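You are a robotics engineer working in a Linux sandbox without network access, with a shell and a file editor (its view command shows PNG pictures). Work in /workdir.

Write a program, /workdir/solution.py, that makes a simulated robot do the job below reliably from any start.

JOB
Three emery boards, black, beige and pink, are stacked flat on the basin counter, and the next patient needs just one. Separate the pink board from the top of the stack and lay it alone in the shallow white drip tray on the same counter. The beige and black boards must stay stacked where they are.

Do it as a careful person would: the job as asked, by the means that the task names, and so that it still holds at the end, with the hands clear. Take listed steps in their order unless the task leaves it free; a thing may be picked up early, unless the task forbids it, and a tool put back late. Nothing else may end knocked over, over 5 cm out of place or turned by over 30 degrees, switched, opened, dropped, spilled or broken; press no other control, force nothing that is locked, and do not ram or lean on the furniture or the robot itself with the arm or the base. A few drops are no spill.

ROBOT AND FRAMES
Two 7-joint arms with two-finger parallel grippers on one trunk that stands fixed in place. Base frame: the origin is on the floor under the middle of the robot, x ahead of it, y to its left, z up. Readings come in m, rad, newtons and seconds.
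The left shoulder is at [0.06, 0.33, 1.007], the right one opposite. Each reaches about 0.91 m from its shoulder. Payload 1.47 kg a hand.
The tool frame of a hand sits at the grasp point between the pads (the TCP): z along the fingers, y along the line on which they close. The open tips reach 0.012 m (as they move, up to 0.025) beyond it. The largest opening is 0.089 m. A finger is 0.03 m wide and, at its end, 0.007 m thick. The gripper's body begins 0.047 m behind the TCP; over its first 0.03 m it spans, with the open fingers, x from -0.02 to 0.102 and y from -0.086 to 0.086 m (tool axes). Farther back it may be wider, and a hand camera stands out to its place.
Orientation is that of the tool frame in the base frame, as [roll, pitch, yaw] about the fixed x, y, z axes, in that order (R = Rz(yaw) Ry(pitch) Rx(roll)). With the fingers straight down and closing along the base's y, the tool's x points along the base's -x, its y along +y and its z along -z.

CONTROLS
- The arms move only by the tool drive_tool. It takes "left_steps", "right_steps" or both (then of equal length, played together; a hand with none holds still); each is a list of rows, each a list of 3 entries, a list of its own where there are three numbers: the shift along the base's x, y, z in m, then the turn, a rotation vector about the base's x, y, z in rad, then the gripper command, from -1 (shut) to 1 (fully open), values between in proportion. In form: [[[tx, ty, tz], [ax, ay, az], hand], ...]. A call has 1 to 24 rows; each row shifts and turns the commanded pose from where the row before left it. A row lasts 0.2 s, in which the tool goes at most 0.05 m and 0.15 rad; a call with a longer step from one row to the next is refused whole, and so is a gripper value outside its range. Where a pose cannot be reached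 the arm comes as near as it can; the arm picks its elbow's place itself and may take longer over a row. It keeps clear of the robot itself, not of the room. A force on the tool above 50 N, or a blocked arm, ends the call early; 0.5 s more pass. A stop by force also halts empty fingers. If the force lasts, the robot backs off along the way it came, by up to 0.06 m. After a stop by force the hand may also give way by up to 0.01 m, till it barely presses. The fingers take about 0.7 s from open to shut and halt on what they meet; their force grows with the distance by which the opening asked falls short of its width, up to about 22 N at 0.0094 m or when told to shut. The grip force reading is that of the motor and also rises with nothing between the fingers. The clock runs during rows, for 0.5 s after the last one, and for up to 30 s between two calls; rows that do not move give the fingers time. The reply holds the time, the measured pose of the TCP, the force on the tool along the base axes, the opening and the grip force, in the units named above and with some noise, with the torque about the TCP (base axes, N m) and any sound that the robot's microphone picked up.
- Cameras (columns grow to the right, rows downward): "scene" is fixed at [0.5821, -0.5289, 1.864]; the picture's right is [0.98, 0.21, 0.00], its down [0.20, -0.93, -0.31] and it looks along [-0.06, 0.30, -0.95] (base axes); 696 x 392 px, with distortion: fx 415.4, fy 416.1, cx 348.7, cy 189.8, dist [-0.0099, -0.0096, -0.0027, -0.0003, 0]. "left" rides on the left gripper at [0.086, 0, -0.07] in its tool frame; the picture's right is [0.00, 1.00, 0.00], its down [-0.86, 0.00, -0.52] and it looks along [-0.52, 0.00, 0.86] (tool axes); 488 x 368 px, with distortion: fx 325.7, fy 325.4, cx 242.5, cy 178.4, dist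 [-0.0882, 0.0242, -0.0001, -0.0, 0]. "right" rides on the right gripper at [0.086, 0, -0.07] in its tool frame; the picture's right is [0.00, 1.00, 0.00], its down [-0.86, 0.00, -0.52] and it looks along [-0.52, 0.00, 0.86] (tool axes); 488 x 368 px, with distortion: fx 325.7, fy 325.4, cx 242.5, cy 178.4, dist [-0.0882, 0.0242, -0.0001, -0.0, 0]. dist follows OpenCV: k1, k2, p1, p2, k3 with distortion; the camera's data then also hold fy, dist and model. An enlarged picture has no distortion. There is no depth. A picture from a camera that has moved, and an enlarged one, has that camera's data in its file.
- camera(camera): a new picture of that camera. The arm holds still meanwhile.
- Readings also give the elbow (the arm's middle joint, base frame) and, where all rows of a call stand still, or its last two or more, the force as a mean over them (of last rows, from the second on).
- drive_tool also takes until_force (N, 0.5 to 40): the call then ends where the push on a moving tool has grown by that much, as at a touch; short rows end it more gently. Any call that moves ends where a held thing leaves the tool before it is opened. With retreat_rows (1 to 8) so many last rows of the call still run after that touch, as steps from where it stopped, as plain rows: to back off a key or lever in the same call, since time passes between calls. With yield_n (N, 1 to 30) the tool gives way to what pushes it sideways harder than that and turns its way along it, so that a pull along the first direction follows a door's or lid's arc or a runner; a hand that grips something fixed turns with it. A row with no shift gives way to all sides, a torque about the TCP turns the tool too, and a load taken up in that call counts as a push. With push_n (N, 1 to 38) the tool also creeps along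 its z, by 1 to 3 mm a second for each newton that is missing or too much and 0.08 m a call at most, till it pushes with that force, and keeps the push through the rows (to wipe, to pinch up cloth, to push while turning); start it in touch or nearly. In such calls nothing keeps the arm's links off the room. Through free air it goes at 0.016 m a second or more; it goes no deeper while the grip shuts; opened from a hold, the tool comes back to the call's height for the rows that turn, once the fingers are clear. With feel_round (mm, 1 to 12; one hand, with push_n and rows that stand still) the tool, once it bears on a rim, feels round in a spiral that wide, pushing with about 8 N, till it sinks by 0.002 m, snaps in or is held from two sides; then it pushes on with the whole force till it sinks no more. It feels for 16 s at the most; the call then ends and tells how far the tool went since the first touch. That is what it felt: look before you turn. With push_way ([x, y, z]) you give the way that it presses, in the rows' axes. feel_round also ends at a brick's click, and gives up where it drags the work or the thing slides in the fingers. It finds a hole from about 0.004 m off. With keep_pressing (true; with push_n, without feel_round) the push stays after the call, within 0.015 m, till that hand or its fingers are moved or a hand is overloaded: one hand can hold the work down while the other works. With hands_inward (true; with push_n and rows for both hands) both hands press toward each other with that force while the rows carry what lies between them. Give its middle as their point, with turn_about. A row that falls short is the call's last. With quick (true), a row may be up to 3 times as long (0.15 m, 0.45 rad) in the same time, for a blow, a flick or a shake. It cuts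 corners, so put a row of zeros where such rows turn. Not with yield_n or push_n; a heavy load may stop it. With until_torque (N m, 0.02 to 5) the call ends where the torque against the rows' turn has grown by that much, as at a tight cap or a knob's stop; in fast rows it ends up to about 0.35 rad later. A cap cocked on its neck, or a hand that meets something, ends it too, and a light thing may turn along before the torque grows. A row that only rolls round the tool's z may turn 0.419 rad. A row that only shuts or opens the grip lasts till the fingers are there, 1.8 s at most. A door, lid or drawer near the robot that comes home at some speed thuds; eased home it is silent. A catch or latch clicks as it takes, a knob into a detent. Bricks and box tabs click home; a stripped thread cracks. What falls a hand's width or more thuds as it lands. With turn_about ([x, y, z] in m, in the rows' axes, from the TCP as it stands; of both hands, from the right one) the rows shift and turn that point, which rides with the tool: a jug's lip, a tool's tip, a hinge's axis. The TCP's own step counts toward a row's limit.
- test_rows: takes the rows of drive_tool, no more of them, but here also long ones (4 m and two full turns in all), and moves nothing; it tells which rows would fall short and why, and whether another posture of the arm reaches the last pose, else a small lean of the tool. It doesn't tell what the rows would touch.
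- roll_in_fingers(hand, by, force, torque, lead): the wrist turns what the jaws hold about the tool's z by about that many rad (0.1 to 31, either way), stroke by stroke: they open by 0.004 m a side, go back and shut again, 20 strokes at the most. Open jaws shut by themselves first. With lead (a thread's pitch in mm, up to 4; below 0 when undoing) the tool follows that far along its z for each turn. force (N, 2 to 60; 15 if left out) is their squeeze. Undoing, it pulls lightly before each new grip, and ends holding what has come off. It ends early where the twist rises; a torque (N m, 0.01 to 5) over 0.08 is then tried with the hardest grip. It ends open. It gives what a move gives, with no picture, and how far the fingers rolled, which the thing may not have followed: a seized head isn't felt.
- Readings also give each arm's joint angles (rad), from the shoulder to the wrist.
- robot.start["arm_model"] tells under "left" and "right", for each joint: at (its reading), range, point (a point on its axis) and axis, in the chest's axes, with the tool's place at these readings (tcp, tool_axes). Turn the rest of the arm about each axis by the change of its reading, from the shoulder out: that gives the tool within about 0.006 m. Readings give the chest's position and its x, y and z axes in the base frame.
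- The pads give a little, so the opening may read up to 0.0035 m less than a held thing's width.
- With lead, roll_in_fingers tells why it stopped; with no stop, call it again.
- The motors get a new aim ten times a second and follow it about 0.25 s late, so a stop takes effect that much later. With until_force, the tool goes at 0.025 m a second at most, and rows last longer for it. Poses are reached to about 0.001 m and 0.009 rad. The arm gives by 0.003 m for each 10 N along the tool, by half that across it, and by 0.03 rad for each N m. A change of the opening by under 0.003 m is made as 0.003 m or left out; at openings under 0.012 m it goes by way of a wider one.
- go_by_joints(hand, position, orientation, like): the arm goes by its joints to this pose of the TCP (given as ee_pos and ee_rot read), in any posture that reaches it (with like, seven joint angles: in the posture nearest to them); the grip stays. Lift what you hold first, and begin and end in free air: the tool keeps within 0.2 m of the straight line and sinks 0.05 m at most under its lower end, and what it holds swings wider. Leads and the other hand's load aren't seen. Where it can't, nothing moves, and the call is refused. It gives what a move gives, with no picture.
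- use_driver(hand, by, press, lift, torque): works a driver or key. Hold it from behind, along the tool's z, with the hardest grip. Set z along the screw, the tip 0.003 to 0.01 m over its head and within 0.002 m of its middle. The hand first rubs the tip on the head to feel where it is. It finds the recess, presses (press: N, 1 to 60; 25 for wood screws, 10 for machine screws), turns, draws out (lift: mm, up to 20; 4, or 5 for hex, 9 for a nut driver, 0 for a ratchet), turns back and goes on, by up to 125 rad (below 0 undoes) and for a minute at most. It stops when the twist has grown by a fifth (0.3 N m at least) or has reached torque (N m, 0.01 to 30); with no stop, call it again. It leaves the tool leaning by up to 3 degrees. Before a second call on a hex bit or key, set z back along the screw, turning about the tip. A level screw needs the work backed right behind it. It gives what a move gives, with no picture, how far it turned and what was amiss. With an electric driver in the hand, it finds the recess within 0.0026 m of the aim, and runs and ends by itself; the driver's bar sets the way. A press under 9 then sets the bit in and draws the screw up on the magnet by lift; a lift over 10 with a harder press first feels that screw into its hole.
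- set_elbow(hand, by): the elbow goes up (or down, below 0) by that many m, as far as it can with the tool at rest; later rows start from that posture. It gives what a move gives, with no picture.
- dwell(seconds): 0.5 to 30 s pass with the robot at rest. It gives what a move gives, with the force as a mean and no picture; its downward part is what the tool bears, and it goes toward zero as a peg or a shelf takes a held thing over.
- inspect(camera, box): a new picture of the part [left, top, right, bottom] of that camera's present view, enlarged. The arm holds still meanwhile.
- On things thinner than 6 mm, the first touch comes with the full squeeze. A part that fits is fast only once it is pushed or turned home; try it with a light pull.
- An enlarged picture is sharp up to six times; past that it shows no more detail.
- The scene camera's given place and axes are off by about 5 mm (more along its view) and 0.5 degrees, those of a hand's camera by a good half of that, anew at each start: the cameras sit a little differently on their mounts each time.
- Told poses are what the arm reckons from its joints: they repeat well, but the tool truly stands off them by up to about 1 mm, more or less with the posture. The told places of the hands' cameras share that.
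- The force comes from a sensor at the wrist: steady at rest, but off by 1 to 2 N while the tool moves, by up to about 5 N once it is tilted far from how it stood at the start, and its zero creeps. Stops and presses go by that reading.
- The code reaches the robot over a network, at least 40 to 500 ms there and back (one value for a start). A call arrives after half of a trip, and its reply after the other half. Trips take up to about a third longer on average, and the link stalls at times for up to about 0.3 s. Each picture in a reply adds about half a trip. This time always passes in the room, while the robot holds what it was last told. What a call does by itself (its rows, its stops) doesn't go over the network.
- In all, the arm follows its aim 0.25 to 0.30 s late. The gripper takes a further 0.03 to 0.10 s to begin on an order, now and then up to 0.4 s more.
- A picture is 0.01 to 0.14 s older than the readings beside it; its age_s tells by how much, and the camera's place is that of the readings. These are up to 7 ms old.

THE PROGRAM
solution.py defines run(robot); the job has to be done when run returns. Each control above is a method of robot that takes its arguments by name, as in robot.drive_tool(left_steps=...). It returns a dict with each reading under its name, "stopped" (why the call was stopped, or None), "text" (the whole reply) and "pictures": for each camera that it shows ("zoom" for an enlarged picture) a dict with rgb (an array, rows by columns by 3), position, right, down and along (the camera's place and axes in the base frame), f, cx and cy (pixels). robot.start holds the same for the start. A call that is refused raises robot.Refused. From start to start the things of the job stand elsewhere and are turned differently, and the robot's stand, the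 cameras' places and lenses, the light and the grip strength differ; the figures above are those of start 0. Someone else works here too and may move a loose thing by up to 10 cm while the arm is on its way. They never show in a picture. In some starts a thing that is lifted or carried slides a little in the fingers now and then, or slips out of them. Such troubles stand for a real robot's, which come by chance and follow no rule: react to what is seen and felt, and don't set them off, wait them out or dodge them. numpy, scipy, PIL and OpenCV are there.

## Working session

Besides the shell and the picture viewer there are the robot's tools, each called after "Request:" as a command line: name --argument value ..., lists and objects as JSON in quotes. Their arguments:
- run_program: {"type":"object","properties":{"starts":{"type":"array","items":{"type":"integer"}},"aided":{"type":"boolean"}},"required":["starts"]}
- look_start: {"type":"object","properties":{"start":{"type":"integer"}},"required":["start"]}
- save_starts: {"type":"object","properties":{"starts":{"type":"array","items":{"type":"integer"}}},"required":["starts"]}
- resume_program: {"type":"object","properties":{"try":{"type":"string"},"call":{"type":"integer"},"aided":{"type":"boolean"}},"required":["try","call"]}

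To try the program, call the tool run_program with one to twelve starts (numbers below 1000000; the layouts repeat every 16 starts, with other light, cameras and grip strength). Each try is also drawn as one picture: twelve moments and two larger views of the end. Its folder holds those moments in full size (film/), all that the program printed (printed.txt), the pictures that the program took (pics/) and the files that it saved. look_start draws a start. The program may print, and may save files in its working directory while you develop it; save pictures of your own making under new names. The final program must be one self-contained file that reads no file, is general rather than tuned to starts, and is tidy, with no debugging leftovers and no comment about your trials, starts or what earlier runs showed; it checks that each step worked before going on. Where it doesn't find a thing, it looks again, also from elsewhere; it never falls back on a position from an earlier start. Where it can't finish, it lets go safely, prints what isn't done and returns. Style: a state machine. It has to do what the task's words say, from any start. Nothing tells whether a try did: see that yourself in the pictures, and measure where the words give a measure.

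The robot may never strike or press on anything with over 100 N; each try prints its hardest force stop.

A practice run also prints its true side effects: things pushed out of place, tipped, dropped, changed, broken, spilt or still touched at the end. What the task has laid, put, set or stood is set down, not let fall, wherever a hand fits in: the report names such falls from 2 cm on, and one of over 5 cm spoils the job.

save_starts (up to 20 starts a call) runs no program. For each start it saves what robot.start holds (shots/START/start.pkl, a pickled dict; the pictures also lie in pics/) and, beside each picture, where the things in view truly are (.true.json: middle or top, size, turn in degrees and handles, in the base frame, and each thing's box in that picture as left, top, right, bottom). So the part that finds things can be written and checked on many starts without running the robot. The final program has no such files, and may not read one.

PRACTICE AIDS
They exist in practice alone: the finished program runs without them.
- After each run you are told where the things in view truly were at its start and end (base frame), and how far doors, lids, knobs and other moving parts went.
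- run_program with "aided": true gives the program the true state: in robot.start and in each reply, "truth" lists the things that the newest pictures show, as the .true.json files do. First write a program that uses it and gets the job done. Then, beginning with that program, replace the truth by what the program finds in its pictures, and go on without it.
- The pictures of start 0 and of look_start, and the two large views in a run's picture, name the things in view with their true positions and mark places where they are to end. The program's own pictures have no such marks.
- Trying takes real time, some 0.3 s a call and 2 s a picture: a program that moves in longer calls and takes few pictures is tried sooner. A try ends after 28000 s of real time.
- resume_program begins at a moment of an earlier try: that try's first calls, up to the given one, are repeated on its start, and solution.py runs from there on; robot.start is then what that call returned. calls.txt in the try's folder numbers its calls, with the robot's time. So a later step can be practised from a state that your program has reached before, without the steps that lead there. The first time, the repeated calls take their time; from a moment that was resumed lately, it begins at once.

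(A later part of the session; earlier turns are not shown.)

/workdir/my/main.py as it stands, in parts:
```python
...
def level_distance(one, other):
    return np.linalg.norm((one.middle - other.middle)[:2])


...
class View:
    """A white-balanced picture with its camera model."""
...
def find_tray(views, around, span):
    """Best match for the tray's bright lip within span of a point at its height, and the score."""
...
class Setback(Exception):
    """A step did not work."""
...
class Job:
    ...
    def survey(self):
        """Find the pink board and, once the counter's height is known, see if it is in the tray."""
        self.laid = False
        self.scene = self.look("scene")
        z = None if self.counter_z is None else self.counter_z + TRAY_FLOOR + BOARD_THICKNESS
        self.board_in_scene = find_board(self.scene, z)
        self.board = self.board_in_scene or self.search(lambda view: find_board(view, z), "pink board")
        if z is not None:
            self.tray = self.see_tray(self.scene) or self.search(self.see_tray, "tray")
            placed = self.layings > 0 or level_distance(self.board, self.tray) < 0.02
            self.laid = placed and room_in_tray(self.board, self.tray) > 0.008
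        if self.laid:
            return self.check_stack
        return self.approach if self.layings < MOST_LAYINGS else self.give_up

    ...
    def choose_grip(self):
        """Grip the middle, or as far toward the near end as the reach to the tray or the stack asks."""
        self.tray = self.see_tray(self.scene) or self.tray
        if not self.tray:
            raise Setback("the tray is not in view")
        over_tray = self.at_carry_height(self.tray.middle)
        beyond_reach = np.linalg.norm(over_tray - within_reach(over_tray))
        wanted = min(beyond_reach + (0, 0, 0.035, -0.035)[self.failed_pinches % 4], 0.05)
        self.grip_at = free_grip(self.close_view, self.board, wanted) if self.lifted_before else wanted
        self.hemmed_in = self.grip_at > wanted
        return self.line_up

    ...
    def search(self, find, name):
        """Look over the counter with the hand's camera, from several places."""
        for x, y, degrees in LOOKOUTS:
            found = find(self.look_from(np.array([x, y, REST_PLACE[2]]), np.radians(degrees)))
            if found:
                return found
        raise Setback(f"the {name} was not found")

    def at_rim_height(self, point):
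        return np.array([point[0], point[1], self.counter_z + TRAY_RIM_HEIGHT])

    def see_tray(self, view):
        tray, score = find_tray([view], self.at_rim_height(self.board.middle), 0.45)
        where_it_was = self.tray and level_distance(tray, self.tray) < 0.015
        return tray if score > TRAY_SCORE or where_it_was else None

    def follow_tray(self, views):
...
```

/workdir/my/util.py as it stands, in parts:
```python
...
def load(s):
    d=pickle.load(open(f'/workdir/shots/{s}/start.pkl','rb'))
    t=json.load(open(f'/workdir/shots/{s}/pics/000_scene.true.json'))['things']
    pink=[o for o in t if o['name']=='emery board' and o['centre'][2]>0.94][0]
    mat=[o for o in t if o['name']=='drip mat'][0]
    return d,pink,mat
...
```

View /workdir/runs/025_start31417/film.png

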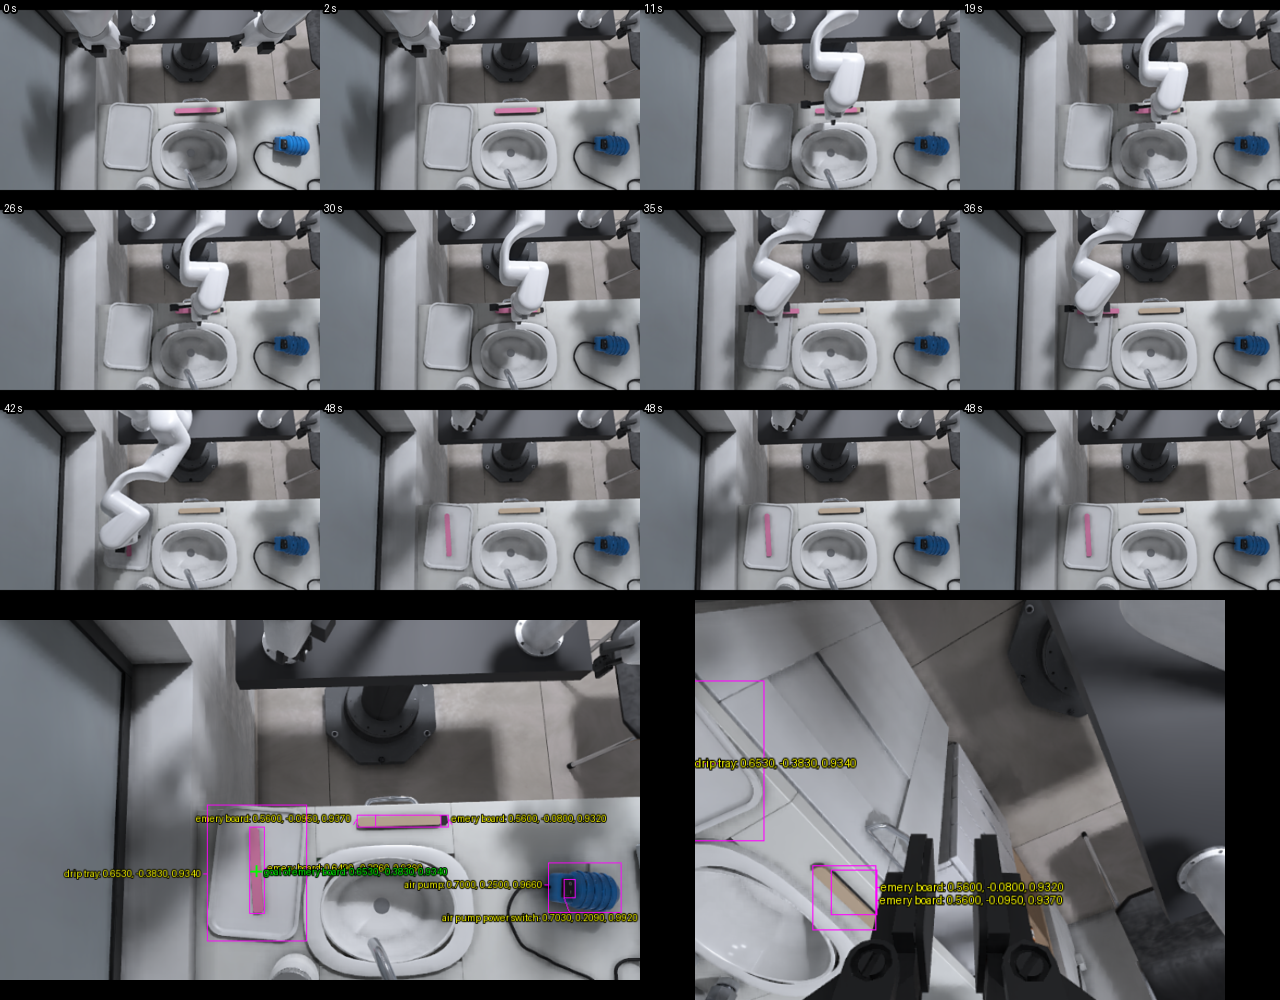

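View /workdir/runs/025_start419203/film.png

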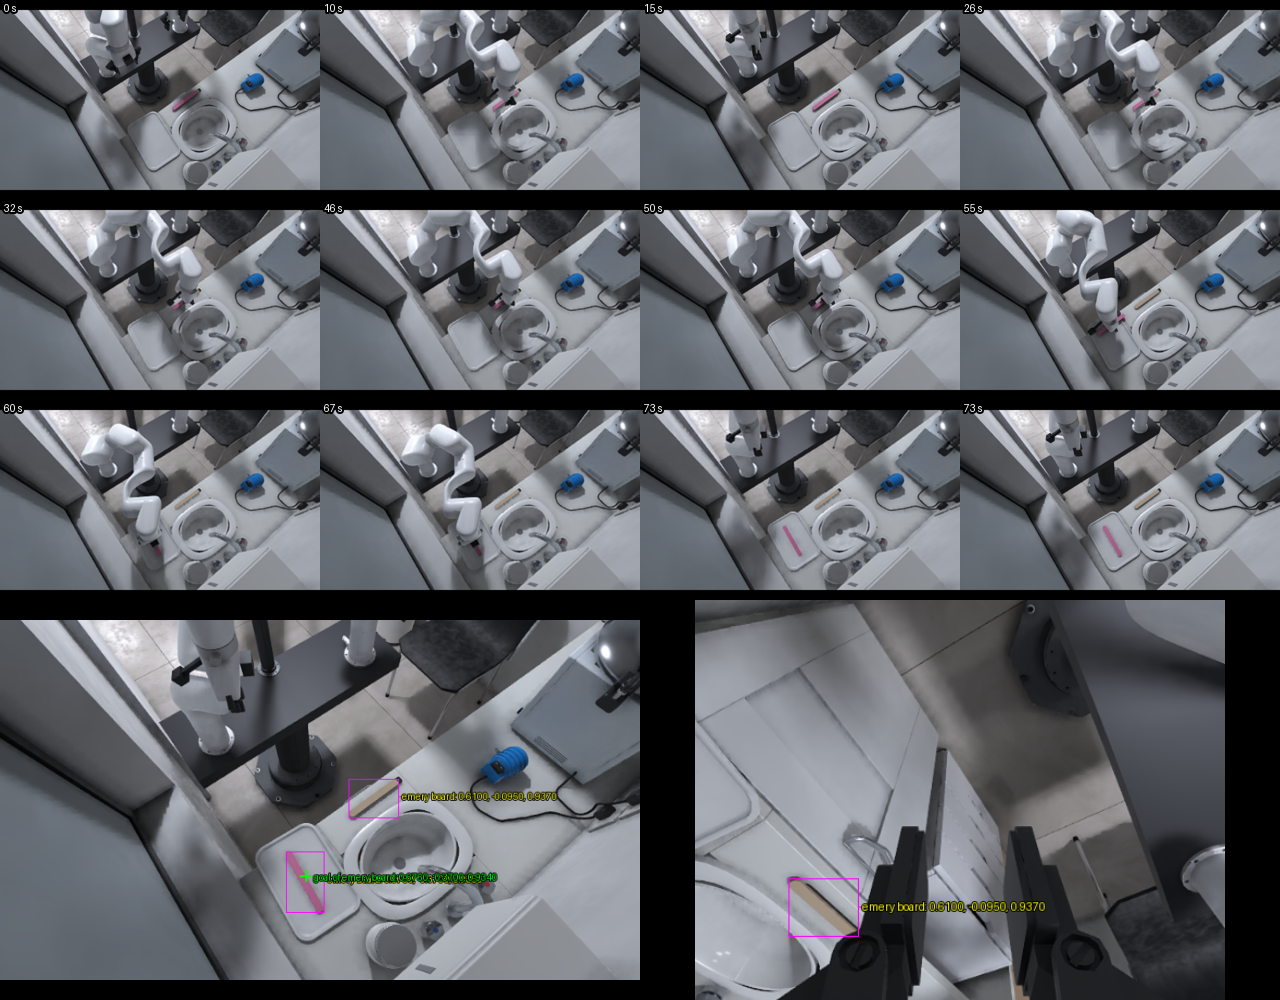

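View /workdir/my/stack_sheet.png

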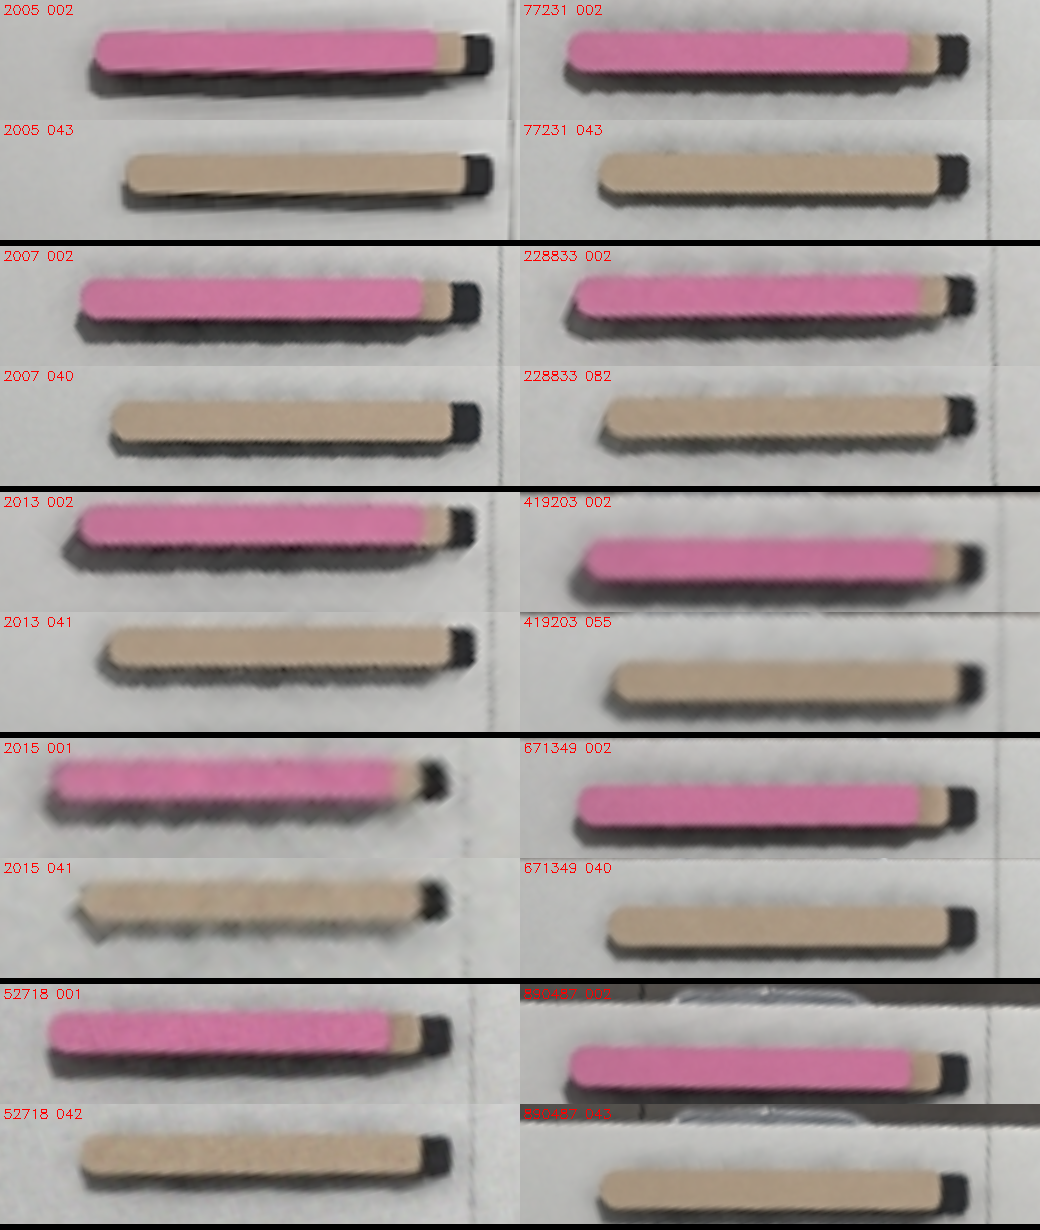

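```bash
cd /workdir; cat runs/025_start419203/calls.txt | head -20; ls runs/025_start419203/pics | grep png; cat > my/tray_scores.py <<'E'
import json, glob, numpy as np, sys
from PIL import Image
sys.path.insert(0,'my')
import main as M
for f in sorted(glob.glob('runs/025_start419203/pics/*.png')):
    if 'left' in f: continue
    p=json.load(open(f[:-4]+'.json')); p['rgb']=np.array(Image.open(f).convert('RGB'))
    t,s=M.find_tray([M.View(p)],np.array([.61,-.11,.938]),.45)
    print(f.split('/')[-1], np.round(t.middle,3), round(np.degrees(t.yaw)), round(s,3))
E
python3 my/tray_scores.py
```

```text
1 2.0 s drive_tool
2 2.2 s camera
3 4.7 s go_by_joints
4 4.9 s camera
5 6.3 s drive_tool
6 6.5 s camera
7 10.4 s drive_tool
8 11.7 s drive_tool
9 12.6 s drive_tool
10 15.1 s go_by_joints
11 15.3 s camera
12 20.5 s go_by_joints
13 20.7 s camera
14 25.0 s go_by_joints
15 25.2 s camera
16 26.4 s drive_tool
17 26.6 s camera
18 30.9 s drive_tool
19 32.4 s drive_tool
20 32.6 s camera
000_left.png
000_right.png
000_scene.png
002_scene.png
004_right.png
006_right.png
012_scene.png
015_right.png
017_right.png
020_right.png
024_right.png
031_right.png
037_right.png
038_scene.png
041_right.png
042_scene.png
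045_right.png
046_scene.png
047_right.png
055_scene.png
000_right.png [ 0.668 -0.366  0.938] 174 0.461
000_scene.png [ 0.68  -0.37   0.938] 174 0.612
002_scene.png [ 0.68  -0.37   0.938] 174 0.603
004_right.png [0.32  0.01  0.938] 126 0.324
006_right.png [ 0.528 -0.12   0.938] 90 0.335
012_scene.png [ 0.68  -0.37   0.938] 174 0.649
015_right.png [ 0.664 -0.368  0.938] 176 0.734
017_right.png [ 0.528 -0.08   0.938] 90 0.416
020_right.png [ 0.528 -0.122  0.938] 90 0.335
024_right.png [ 0.528 -0.138  0.938] 90 0.273
031_right.png [ 0.712 -0.066  0.938] 90 0.254
037_right.png [ 0.56  -0.18   0.938] 90 0.193
038_scene.png [ 0.68  -0.372  0.938] 174 0.803
041_right.png [ 0.754 -0.378  0.938] 178 0.185
042_scene.png [ 0.682 -0.372  0.938] 174 0.557
045_right.png [ 0.72  -0.37   0.938] 176 0.181
046_scene.png [ 0.68  -0.372  0.938] 176 0.553
047_right.png [ 0.72  -0.37   0.938] 176 0.185
055_scene.png [ 0.678 -0.37   0.938] 174 0.65
```

```bash
cd /workdir; python3 -c "
from PIL import Image
a=Image.open('runs/025_start419203/pics/012_scene.png').convert('RGB');b=Image.open('runs/025_start419203/pics/015_right.png').convert('RGB')
im=Image.new('RGB',(a.width+b.width,max(a.height,b.height)));im.paste(a,(0,0));im.paste(b,(a.width,0));im.save('my/t419.png');print(im.size)"; nproc; ls my; cat > my/tray_scores2.py <<'E'
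import json, glob, numpy as np, sys, re
from PIL import Image
from multiprocessing import Pool
sys.path.insert(0,'my')
import main as M
def load(f):
    p=json.load(open(f[:-4]+'.json')); p['rgb']=np.array(Image.open(f).convert('RGB')); return M.View(p)
def one(d):
    fs=sorted(glob.glob(d+'/pics/*_scene.png'))
    out=[]
    for f in (fs[1],fs[-1]):
        t,s=M.find_tray([load(f)],np.array([.61,-.13,.938]),.45)
        out.append((np.round(t.middle[:2],3).tolist(), round(float(s),2)))
    return d,out
if __name__=='__main__':
    with Pool(4) as P:
        for d,o in sorted(P.map(one,sorted(glob.glob('runs/02[345]_start*'))),key=lambda r:r[1][0][1]): print(d,o)
E
python3 my/tray_scores2.py
```

```text
(1184, 392)
2
a.txt
awk.png
b.txt
cmp.pkl
cmp.py
cmp2.py
dev_tail.py
exp_head.py
inj1.py
inj2.py
inj3.py
jo.png
jo.py
jo2.py
kin.py
left.png
main.py
main_v1.py
main_v2.py
ortho.png
part1.py
refl.png
refl.py
replay.py
right.png
scene0.png
scene1.png
sheet.png
sheet.py
show.sh
slips.py
stack_sheet.png
stack_sheet.py
t1.py
t2.py
t3.py
t4.py
t419.png
t5.py
t6.py
tray_scores.py
util.py
runs/025_start419203 [([0.68, -0.37], 0.6), ([0.678, -0.37], 0.65)]
runs/024_start2015 [([0.72, -0.418], 0.69), ([0.72, -0.418], 0.73)]
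runs/025_start104512 [([0.616, -0.464], 0.78), ([0.616, -0.464], 0.82)]
runs/024_start2009 [([0.654, -0.376], 0.8), ([0.654, -0.376], 0.82)]
runs/023_start1002 [([0.66, -0.414], 0.86), ([0.66, -0.414], 0.79)]
runs/023_start1001 [([0.648, -0.386], 0.87), ([0.648, -0.386], 0.83)]
runs/024_start2008 [([0.644, -0.438], 0.87), ([0.644, -0.438], 0.9)]
runs/023_start1003 [([0.706, -0.438], 0.89), ([0.706, -0.438], 0.9)]
runs/025_start560020 [([0.698, -0.444], 0.89), ([0.698, -0.444], 0.87)]
runs/023_start1010 [([0.716, -0.428], 0.9), ([0.716, -0.428], 0.92)]
runs/024_start2014 [([0.698, -0.404], 0.93), ([0.698, -0.404], 0.84)]
runs/025_start52718 [([0.694, -0.408], 0.93), ([0.694, -0.408], 0.83)]
runs/025_start345682 [([0.728, -0.44], 0.94), ([0.728, -0.44], 0.93)]
runs/025_start77231 [([0.722, -0.42], 0.95), ([0.722, -0.42], 1.11)]
runs/023_start1007 [([0.734, -0.416], 0.96), ([0.734, -0.416], 1.07)]
runs/024_start2010 [([0.664, -0.41], 0.96), ([0.664, -0.41], 0.89)]
runs/024_start2013 [([0.674, -0.402], 0.96), ([0.674, -0.402], 0.97)]
runs/023_start1004 [([0.668, -0.434], 0.97), ([0.668, -0.434], 0.77)]
runs/023_start1011 [([0.68, -0.376], 0.97), ([0.68, -0.376], 0.9)]
runs/025_start783910 [([0.656, -0.364], 0.97), ([0.656, -0.364], 0.96)]
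runs/024_start2006 [([0.648, -0.372], 0.99), ([0.648, -0.372], 0.98)]
runs/025_start228833 [([0.748, -0.39], 0.99), ([0.748, -0.392], 1.0)]
runs/023_start1009 [([0.752, -0.384], 1.0), ([0.752, -0.384], 1.01)]
runs/023_start1006 [([0.684, -0.4], 1.01), ([0.684, -0.4], 0.88)]
runs/024_start2005 [([0.728, -0.36], 1.02), ([0.728, -0.36], 1.05)]
runs/025_start671349 [([0.734, -0.38], 1.02), ([0.734, -0.38], 1.02)]
runs/025_start890487 [([0.76, -0.43], 1.02), ([0.76, -0.43], 0.99)]
runs/023_start1005 [([0.684, -0.406], 1.03), ([0.684, -0.406], 1.01)]
runs/024_start2007 [([0.746, -0.414], 1.03), ([0.746, -0.414], 1.0)]
runs/024_start2012 [([0.66, -0.418], 1.03), ([0.66, -0.418], 0.88)]
runs/024_start2004 [([0.694, -0.46], 1.04), ([0.694, -0.46], 0.89)]
runs/023_start1000 [([0.634, -0.438], 1.07), ([0.634, -0.438], 1.12)]
runs/024_start2011 [([0.698, -0.454], 1.1), ([0.698, -0.454], 0.94)]
runs/023_start1008 [([0.63, -0.434], 1.11), ([0.63, -0.434], 1.05)]
runs/025_start954328 [([0.65, -0.428], 1.13), ([0.65, -0.428], 1.13)]
runs/025_start31417 [([0.65, -0.38], 1.19), ([0.65, -0.38], 1.15)]
```

View /workdir/runs/025_start228833/film.png

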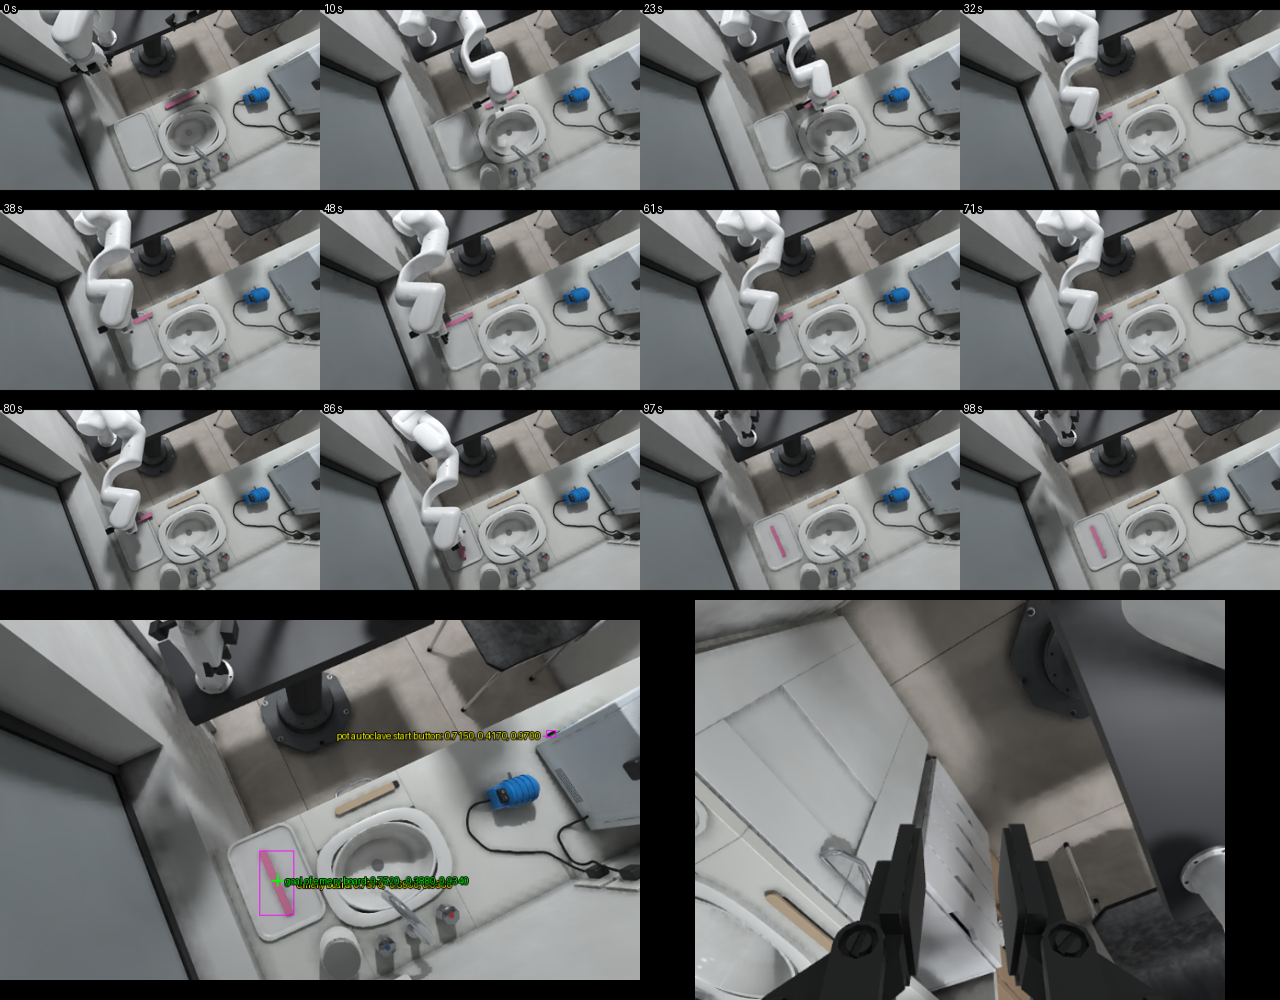

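View /workdir/my/t419.png

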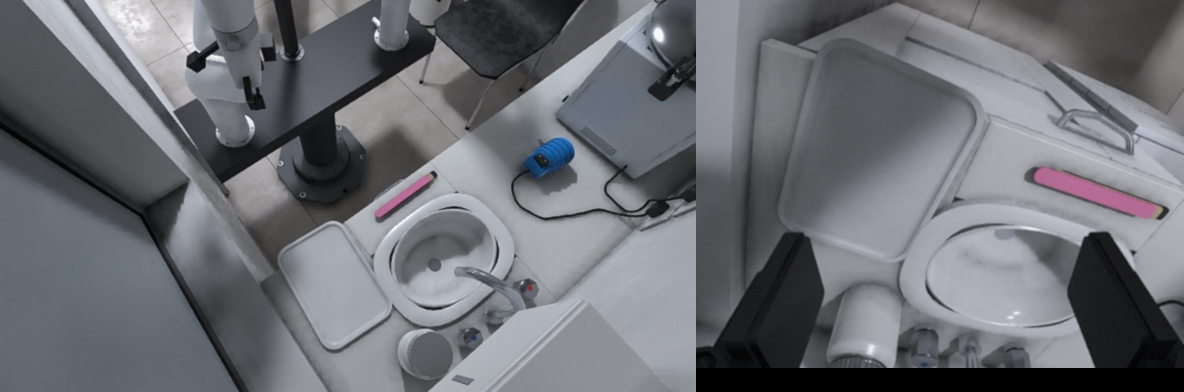

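```bash
cd /workdir; cat my/dev_tail.py; cat my/util.py; sed -n 1,60p my/inj3.py
```

```text
# ---- dev logger
import pickle
np.set_printoptions(precision=4, suppress=True)
Flat.__repr__=lambda s:'F(%s y%.1f p%.1f)'%(s.middle,np.degrees(s.yaw),np.degrees(s.pitch))
def _spy(name):
    f=globals()[name]
    def g(*a,**k):
        r=f(*a,**k);print('     ',name,r);return r
    globals()[name]=g
for _n in ('find_board','track_board','jaw_offset','cover','room_in_tray','find_tray'): _spy(_n)
class Spy:
    def __init__(s,r): s.r=r;s.start=r.start;s.Refused=r.Refused;s.log=[];s.last=r.start;s.n=0
    def state(s):
        import sys
        f=sys._getframe();n=''
        while f and f.f_code.co_name!='run': n=f.f_code.co_name;f=f.f_back
        return n
    def show(s,tag,r):
        print(s.n,s.state(),tag,r['time_s'],r['right_ee_pos'],np.round(np.degrees(r['right_ee_rot']),1),'F',r['right_force'],'o',r['right_opening'],r['right_finger_force'],'el',r['right_elbow'][1],'j',np.round(r['right_joint angles'],2) if tag else r['right_joint angles'][6],(r['stopped'] or '')[:100])
    def drive_tool(s,**k):
        k=HOOK(s,k)
        r=s.last=s.r.drive_tool(**k);s.n+=1;s.show('',r)
        return r
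    def go_by_joints(s,**k):
        s.n+=1
        try: r=s.last=s.r.go_by_joints(**k)
        except s.Refused as e: print('REFUSED',k,e);raise
        s.show('JOINTS',r)
        return r
    def camera(s,camera):
        r=s.r.camera(camera=camera);s.n+=1
        s.log.append((s.state(),camera,r,s.last))
        print(s.n,s.state(),'PIC',camera,[(o['name'][:4],o.get('centre'),o['yaw'],o.get('tilt')) for o in r.get('truth',[]) if o['name'] in('emery board','drip tray')])
        return r
    def __getattr__(s,n): s.n+=1;return getattr(s.r,n)
def HOOK(s,k): return k
def run(robot):
    s=Spy(robot)
    try: Job(s).run()
    finally: pickle.dump(s.log,open('log.pkl','wb'));print('.'*1+'\n'+' '*2200)
import pickle,json,cv2,numpy as np
def load(s):
    d=pickle.load(open(f'/workdir/shots/{s}/start.pkl','rb'))
    t=json.load(open(f'/workdir/shots/{s}/pics/000_scene.true.json'))['things']
    pink=[o for o in t if o['name']=='emery board' and o['centre'][2]>0.94][0]
    mat=[o for o in t if o['name']=='drip mat'][0]
    return d,pink,mat
def project(p,P):
    d=np.asarray(P,float)-p['position']
    z=d@p['along'];x=d@p['right']/z;y=d@p['down']/z
    k1,k2,p1,p2,k3=p.get('dist',np.zeros(5))
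    r=x*x+y*y;g=1+r*(k1+r*(k2+r*k3))
    u=x*g+2*p1*x*y+p2*(r+2*x*x);v=y*g+p1*(r+2*y*y)+2*p2*x*y
    return np.stack([p['f']*u+p['cx'],p.get('fy',p['f'])*v+p['cy']],-1)
def ray(p,uv):
    K=np.array([[p['f'],0,p['cx']],[0,p.get('fy',p['f']),p['cy']],[0,0,1]])
    n=cv2.undistortPoints(np.array(uv,float).reshape(-1,1,2),K,np.array(p.get('dist',np.zeros(5)),float)).reshape(-1,2)
    return n[:,:1]*p['right']+n[:,1:]*p['down']+p['along']
def ortho(p,x0,x1,y0,y1,z,res):
    X,Y=np.meshgrid(np.arange(x0,x1,res),np.arange(y1,y0,-res))
    uv=project(p,np.stack([X,Y,np.full_like(X,z)],-1)).astype(np.float32)
    return cv2.remap(p['rgb'],uv[...,0],uv[...,1],cv2.INTER_CUBIC)
def tri(obs):
    A=np.zeros((3,3));b=np.zeros(3)
    for s,cam,uv in obs:
        d,pink,mat=load(s);p=d['pictures'][cam]
        off=np.array([pink['centre'][0]-0.56,pink['centre'][1]+0.16,0])
        r=ray(p,uv)[0];r/=np.linalg.norm(r);M=np.eye(3)-np.outer(r,r)
        A+=M;b+=M@(p['position']-off)
    return np.linalg.solve(A,b)
_mr=Job.make_room
def make_room(self):
    self.lifted_before=True;self.counter_z=0.9303;self.stack=Flat(np.array([0.5607,-0.1586,0.9433]),np.radians(-90.3))
    return self.survey
Job.make_room=make_room
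```

```bash
cd /workdir; cp my/main.py my/main_v3.py; python3 - <<'E'
s=open('my/main.py').read()
old='''    def see_tray(self, view):
        tray, score = find_tray([view], self.at_rim_height(self.board.middle), 0.45)
        where_it_was = self.tray and level_distance(tray, self.tray) < 0.015
        return tray if score > TRAY_SCORE or where_it_was else None
'''
new='''    def match_tray(self, view):
        return find_tray([view], self.at_rim_height(self.board.middle), 0.45)

    def see_tray(self, view, hint):
        """The best match for the tray, if it is strong or agrees with the hint from another picture."""
        tray, score = self.match_tray(view)
        agrees = hint and level_distance(tray, hint) < 0.025
        return tray if score > TRAY_SCORE or agrees else None

    def search_tray(self):
        hint = self.match_tray(self.scene)[0]
        return self.search(lambda view: self.see_tray(view, hint), "tray")
'''
assert old in s; s=s.replace(old,new)
old='self.tray = self.see_tray(self.scene) or self.search(self.see_tray, "tray")'
assert old in s; s=s.replace(old,'self.tray = self.see_tray(self.scene, self.tray) or self.search_tray()')
old='self.tray = self.see_tray(self.scene) or self.tray'
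assert old in s; s=s.replace(old,'self.tray = self.see_tray(self.scene, self.tray) or self.tray')
old='raise Setback("the tray is not in view")'
assert old in s; s=s.replace(old,'raise Setback("the scene camera does not show the tray clearly")')
open('my/main.py','w').write(s)
E
cat > my/inj4.py <<'E'
TRAY_SCORE=9.0
E
cat my/main.py my/inj4.py > solution.py
cat >> solution.py <<'E'
_ft=find_tray
def find_tray(*a):
    r=_ft(*a);print('tray',np.round(r[0].middle,3),round(np.degrees(r[0].yaw)),round(r[1],2),'span',a[2],'cam z',round(a[0][0].place[2],2));return r
E
diff my/main_v3.py my/main.py
```

```text
459c459
<             self.tray = self.see_tray(self.scene) or self.search(self.see_tray, "tray")
---
>             self.tray = self.see_tray(self.scene, self.tray) or self.search_tray()
491c491
<         self.tray = self.see_tray(self.scene) or self.tray
---
>         self.tray = self.see_tray(self.scene, self.tray) or self.tray
493c493
<             raise Setback("the tray is not in view")
---
>             raise Setback("the scene camera does not show the tray clearly")
636,639c636,647
<     def see_tray(self, view):
<         tray, score = find_tray([view], self.at_rim_height(self.board.middle), 0.45)
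<         where_it_was = self.tray and level_distance(tray, self.tray) < 0.015
<         return tray if score > TRAY_SCORE or where_it_was else None
---
>     def match_tray(self, view):
>         return find_tray([view], self.at_rim_height(self.board.middle), 0.45)
> 
>     def see_tray(self, view, hint):
>         """The best match for the tray, if it is strong or agrees with the hint from another picture."""
>         tray, score = self.match_tray(view)
>         agrees = hint and level_distance(tray, hint) < 0.025
>         return tray if score > TRAY_SCORE or agrees else None
> 
>     def search_tray(self):
>         hint = self.match_tray(self.scene)[0]
>         return self.search(lambda view: self.see_tray(view, hint), "tray")
```

Request:
run_program --starts '[419203,2015,104512,2009,2007,1002]' --aided true

```text
start 419203: the program ran to its end; ended at 77 s after 45 calls; force stops 0; side effects: none; picture: runs/026_start419203/film.png
truly, at the start (base frame, m): emery board middle [0.61, -0.11, 0.941], turned -90.0 degrees; drip mat top [0.676, -0.37, 0.934], turned -5.0 degrees; emery board middle [0.61, -0.095, 0.937], turned -90.0 degrees; emery board middle [0.61, -0.08, 0.932], turned -90.0 degrees; drip tray middle [0.676, -0.37, 0.934], turned -5.0 degrees
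truly, at the end (base frame, m): emery board middle [0.675, -0.379, 0.936], turned 174.0 degrees; drip mat top [0.676, -0.37, 0.934], turned -5.0 degrees; emery board middle [0.61, -0.095, 0.937], turned -90.0 degrees
truly, parts that move: cold tap turns from 0 (shut) to 120 (open) degrees: 0 at the start, 0 to 0 on the way, 0 at the end; hot tap turns from 0 (shut) to 120 (open) degrees: 0 at the start, 0 to 0 on the way, 0 at the end; air pump power switch turns from -10 (shut) to 10 (open) degrees: -10 at the start, -10 to -10 on the way, -10 at the end; towel dispenser cover turns from 0 (shut) to 92 (open) degrees: -0 at the start, -0 to -0 on the way, -0 at the end
tray [ 0.671 -0.379  0.937] 174 0.6 span 0.45 cam z 1.84
choose_grip: the scene camera does not show the tray clearly
tray [ 0.672 -0.378  0.937] 174 0.62 span 0.45 cam z 1.84
tray [ 0.672 -0.378  0.937] 174 0.62 span 0.45 cam z 1.84
tray [ 0.664 -0.368  0.937] 176 0.74 span 0.45 cam z 1.26
tray [ 0.671 -0.379  0.938] 174 0.64 span 0.45 cam z 1.84
tray [ 0.671 -0.379  0.938] 174 0.79 span 0.13 cam z 1.84
tray [ 0.673 -0.381  0.938] 174 0.57 span 0.13 cam z 1.84
tray [ 0.672 -0.378  0.938] 174 0.69 span 0.45 cam z 1.84
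Done: the pink board lies alone in the drip tray, the other two are still stacked.

start 2015: the program ran to its end; ended at 84 s after 46 calls; force stops 0; side effects: none; picture: runs/026_start2015/film.png
truly, at the start (base frame, m): emery board middle [0.66, -0.11, 0.941], turned -90.0 degrees; drip mat top [0.728, -0.415, 0.934], turned 176.0 degrees; emery board middle [0.66, -0.095, 0.937], turned -90.0 degrees; emery board middle [0.66, -0.08, 0.932], turned -90.0 degrees
truly, at the end (base frame, m): emery board middle [0.733, -0.424, 0.936], turned 176.0 degrees; drip mat top [0.728, -0.415, 0.934], turned 176.0 degrees
truly, parts that move: cold tap turns from 0 (shut) to 120 (open) degrees: 0 at the start, 0 to 0 on the way, 0 at the end; hot tap turns from 0 (shut) to 120 (open) degrees: 0 at the start, 0 to 0 on the way, 0 at the end; air pump power switch turns from -10 (shut) to 10 (open) degrees: -10 at the start, -10 to -10 on the way, -10 at the end
tray [ 0.725 -0.421  0.938] 178 0.69 span 0.45 cam z 2.01
choose_grip: the scene camera does not show the tray clearly
tray [ 0.724 -0.422  0.938] 178 0.7 span 0.45 cam z 2.01
tray [ 0.724 -0.422  0.938] 178 0.7 span 0.45 cam z 2.01
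tray [ 0.716 -0.414  0.938] 176 0.79 span 0.45 cam z 1.26
tray [ 0.725 -0.422  0.938] 176 0.73 span 0.45 cam z 2.01
tray [ 0.725 -0.422  0.938] 178 0.83 span 0.13 cam z 2.01
tray [ 0.727 -0.418  0.938] 178 0.43 span 0.13 cam z 2.01
tray [ 0.725 -0.421  0.938] 176 0.73 span 0.45 cam z 2.01
Done: the pink board lies alone in the drip tray, the other two are still stacked.

start 104512: the program ran to its end; ended at 73 s after 44 calls; force stops 0; side effects: none; picture: runs/026_start104512/film.png
truly, at the start (base frame, m): emery board middle [0.56, -0.16, 0.941], turned -90.0 degrees; drip mat top [0.626, -0.445, 0.934], turned 8.0 degrees; pot autoclave start button middle [0.615, 0.367, 0.97], slid to -0.0 (shut 0.0, open 0.003); drip tray middle [0.626, -0.445, 0.934], turned 8.0 degrees; pot autoclave lid middle [0.744, 0.47, 1.247], turned to -0.0 degrees (shut 0.0, open 95.0); pot autoclave middle [0.746, 0.455, 1.083], turned -86.0 degrees; toe spreader middle [0.653, 0.671, 0.936]; air pump middle [0.7, 0.2, 0.966], turned -98.0 degrees; air pump power switch middle [0.703, 0.159, 0.992], turned to -10.0 degrees (shut -10.0, open 10.0); emery board middle [0.56, -0.145, 0.937], turned -90.0 degrees
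truly, at the end (base frame, m): emery board middle [0.626, -0.452, 0.936], turned -172.0 degrees; drip mat top [0.626, -0.445, 0.934], turned 8.0 degrees; pot autoclave start button middle [0.615, 0.367, 0.97], slid to -0.0 (shut 0.0, open 0.003); pot autoclave lid middle [0.744, 0.47, 1.247], turned to -0.0 degrees (shut 0.0, open 95.0); pot autoclave middle [0.746, 0.455, 1.083], turned -86.0 degrees; toe spreader middle [0.653, 0.671, 0.936]; emery board middle [0.56, -0.145, 0.937], turned -90.0 degrees; emery board middle [0.56, -0.13, 0.932], turned -90.0 degrees; air pump middle [0.7, 0.2, 0.966], turned -98.0 degrees; air pump power switch middle [0.703, 0.159, 0.992], turned to -10.0 degrees (shut -10.0, open 10.0); drip tray middle [0.626, -0.445, 0.934], turned 8.0 degrees
truly, parts that move: pot autoclave start button slides from 0 (shut) to 3 (open) mm: -0 at the start, -0 to -0 on the way, -0 at the end; pot autoclave lid turns from 0 (shut) to 95 (open) degrees: -0 at the start, -0 to -0 on the way, -0 at the end; air pump power switch turns from -10 (shut) to 10 (open) degrees: -10 at the start, -10 to -10 on the way, -10 at the end; cold tap turns from 0 (shut) to 120 (open) degrees: 0 at the start, 0 to 0 on the way, 0 at the end; towel dispenser cover turns from 0 (shut) to 92 (open) degrees: -0 at the start, -0 to -0 on the way, -0 at the end; hot tap turns from 0 (shut) to 120 (open) degrees: 0 at the start, 0 to 0 on the way, 0 at the end
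tray [ 0.622 -0.451  0.938] 8 0.79 span 0.45 cam z 2.04
choose_grip: the scene camera does not show the tray clearly
tray [ 0.621 -0.452  0.938] 8 0.79 span 0.45 cam z 2.04
tray [ 0.621 -0.452  0.938] 8 0.79 span 0.45 cam z 2.04
tray [ 0.621 -0.444  0.938] 8 0.81 span 0.45 cam z 1.26
tray [ 0.622 -0.451  0.938] 8 0.84 span 0.45 cam z 2.04
tray [ 0.622 -0.451  0.938] 8 0.88 span 0.13 cam z 2.04
tray [ 0.622 -0.447  0.938] 10 0.54 span 0.13 cam z 2.04
tray [ 0.622 -0.451  0.938] 8 0.81 span 0.45 cam z 2.04
Done: the pink board lies alone in the drip tray, the other two are still stacked.

start 2009: the program ran to its end; ended at 74 s after 47 calls; force stops 0; side effects: none; picture: runs/026_start2009/film.png
truly, at the start (base frame, m): emery board middle [0.56, -0.11, 0.941], turned -90.0 degrees; drip mat top [0.653, -0.383, 0.934], turned -6.0 degrees; emery board middle [0.56, -0.08, 0.932], turned -90.0 degrees; emery board middle [0.56, -0.095, 0.937], turned -90.0 degrees; drip tray middle [0.653, -0.383, 0.934], turned -6.0 degrees; air pump power switch middle [0.703, 0.209, 0.992], turned to -10.0 degrees (shut -10.0, open 10.0); air pump middle [0.7, 0.25, 0.966], turned -98.0 degrees
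truly, at the end (base frame, m): emery board middle [0.656, -0.39, 0.936], turned 174.0 degrees; drip mat top [0.653, -0.383, 0.934], turned -6.0 degrees; pot autoclave start button middle [0.615, 0.417, 0.97], slid to -0.0 (shut 0.0, open 0.003); air pump power switch middle [0.703, 0.209, 0.992], turned to -10.0 degrees (shut -10.0, open 10.0); air pump middle [0.7, 0.25, 0.966], turned -98.0 degrees; emery board middle [0.56, -0.095, 0.937], turned -90.0 degrees; emery board middle [0.56, -0.08, 0.932], turned -90.0 degrees; pot autoclave latch middle [0.757, 0.348, 1.272], turned to 0.0 degrees (shut 0.0, open 90.0); drip tray middle [0.653, -0.383, 0.934], turned -6.0 degrees
truly, parts that move: air pump power switch turns from -10 (shut) to 10 (open) degrees: -10 at the start, -10 to -10 on the way, -10 at the end; pot autoclave start button slides from 0 (shut) to 3 (open) mm: -0 at the start, -0 to -0 on the way, -0 at the end; pot autoclave latch turns from 0 (shut) to 90 (open) degrees: 0 at the start, 0 to 0 on the way, 0 at the end; cold tap turns from 0 (shut) to 120 (open) degrees: 0 at the start, 0 to 0 on the way, 0 at the end; hot tap turns from 0 (shut) to 120 (open) degrees: 0 at the start, 0 to 0 on the way, 0 at the end; towel dispenser cover turns from 0 (shut) to 92 (open) degrees: -0 at the start, -0 to -0 on the way, -0 at the end
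tray [ 0.653 -0.39   0.936] 174 0.71 span 0.45 cam z 1.83
choose_grip: the scene camera does not show the tray clearly
tray [ 0.654 -0.39   0.936] 174 0.71 span 0.45 cam z 1.83
tray [ 0.654 -0.39   0.936] 174 0.71 span 0.45 cam z 1.83
tray [ 0.652 -0.384  0.936] 174 0.97 span 0.45 cam z 1.26
tray [ 0.654 -0.39   0.936] 174 0.69 span 0.45 cam z 1.83
tray [ 0.656 -0.39   0.938] 174 0.97 span 0.13 cam z 1.83
tray [ 0.694 -0.43   0.938] 84 0.55 span 0.13 cam z 1.83
tray [ 0.655 -0.388  0.938] 174 0.83 span 0.45 cam z 1.83
Done: the pink board lies alone in the drip tray, the other two are still stacked.

start 2007: the program ran to its end; ended at 72 s after 47 calls; force stops 0; side effects: none; picture: runs/026_start2007/film.png
truly, at the start (base frame, m): emery board middle [0.66, -0.16, 0.941], turned -90.0 degrees; drip mat top [0.75, -0.424, 0.934], turned 169.0 degrees; emery board middle [0.66, -0.13, 0.932], turned -90.0 degrees; emery board middle [0.66, -0.145, 0.937], turned -90.0 degrees
truly, at the end (base frame, m): emery board middle [0.755, -0.427, 0.936], turned 173.0 degrees; drip mat top [0.75, -0.424, 0.934], turned 169.0 degrees
truly, parts that move: cold tap turns from 0 (shut) to 120 (open) degrees: 0 at the start, 0 to 0 on the way, 0 at the end; hot tap turns from 0 (shut) to 120 (open) degrees: 0 at the start, 0 to 0 on the way, 0 at the end
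tray [ 0.751 -0.429  0.94 ] 170 1.04 span 0.45 cam z 1.9
choose_grip: the scene camera does not show the tray clearly
tray [ 0.752 -0.429  0.94 ] 170 0.96 span 0.45 cam z 1.9
tray [ 0.752 -0.429  0.94 ] 170 0.96 span 0.45 cam z 1.9
tray [ 0.75  -0.427  0.94 ] 170 0.78 span 0.45 cam z 1.26
tray [ 0.752 -0.428  0.938] 170 1.0 span 0.45 cam z 1.9
tray [ 0.754 -0.428  0.938] 170 1.09 span 0.13 cam z 1.9
tray [ 0.754 -0.426  0.938] 168 0.97 span 0.13 cam z 1.9
tray [ 0.752 -0.426  0.938] 170 0.96 span 0.45 cam z 1.9
Done: the pink board lies alone in the drip tray, the other two are still stacked.

start 1002: the program ran to its end; ended at 139 s after 76 calls; force stops 0; side effects: none; picture: runs/026_start1002/film.png
truly, at the start (base frame, m): emery board middle [0.61, -0.16, 0.941], turned -90.0 degrees; drip mat top [0.666, -0.418, 0.934], turned 2.0 degrees; emery board middle [0.61, -0.145, 0.937], turned -90.0 degrees; drip tray middle [0.666, -0.418, 0.934], turned 2.0 degrees; emery board middle [0.61, -0.13, 0.932], turned -90.0 degrees
truly, at the end (base frame, m): emery board middle [0.664, -0.419, 0.936], turned -178.0 degrees; drip mat top [0.666, -0.418, 0.934], turned 2.0 degrees; emery board middle [0.61, -0.145, 0.937], turned -90.0 degrees; emery board middle [0.61, -0.13, 0.932], turned -90.0 degrees; pot autoclave start button middle [0.665, 0.367, 0.97], slid to -0.0 (shut 0.0, open 0.003)
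truly, parts that move: pot autoclave start button slides from 0 (shut) to 3 (open) mm: -0 at the start, -0 to -0 on the way, -0 at the end; cold tap turns from 0 (shut) to 120 (open) degrees: 0 at the start, 0 to 0 on the way, 0 at the end; air pump power switch turns from -10 (shut) to 10 (open) degrees: -10 at the start, -10 to -10 on the way, -10 at the end; towel dispenser cover turns from 0 (shut) to 92 (open) degrees: -0 at the start, -0 to -0 on the way, -0 at the end; hot tap turns from 0 (shut) to 120 (open) degrees: 0 at the start, 0 to 0 on the way, 0 at the end
tray [ 0.664 -0.417  0.937] 2 0.85 span 0.45 cam z 1.84
choose_grip: the scene camera does not show the tray clearly
tray [ 0.663 -0.418  0.937] 2 0.8 span 0.45 cam z 1.84
tray [ 0.663 -0.418  0.937] 2 0.8 span 0.45 cam z 1.84
tray [ 0.663 -0.414  0.937] 2 0.8 span 0.45 cam z 1.26
tray [ 0.664 -0.418  0.939] 2 0.8 span 0.45 cam z 1.84
tray [ 0.664 -0.418  0.938] 2 0.96 span 0.13 cam z 1.84
draw_off: the board has slipped out of the fingers
tray [ 0.662 -0.418  0.938] 2 0.76 span 0.45 cam z 1.84
tray [ 0.665 -0.419  0.938] 2 0.76 span 0.45 cam z 1.84
tray [ 0.665 -0.419  0.938] 2 0.65 span 0.13 cam z 1.84
tray [ 0.665 -0.419  0.938] 2 0.84 span 0.13 cam z 1.84
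tray [ 0.665 -0.419  0.938] 2 0.81 span 0.45 cam z 1.84
Done: the pink board lies alone in the drip tray, the other two are still stacked.
```

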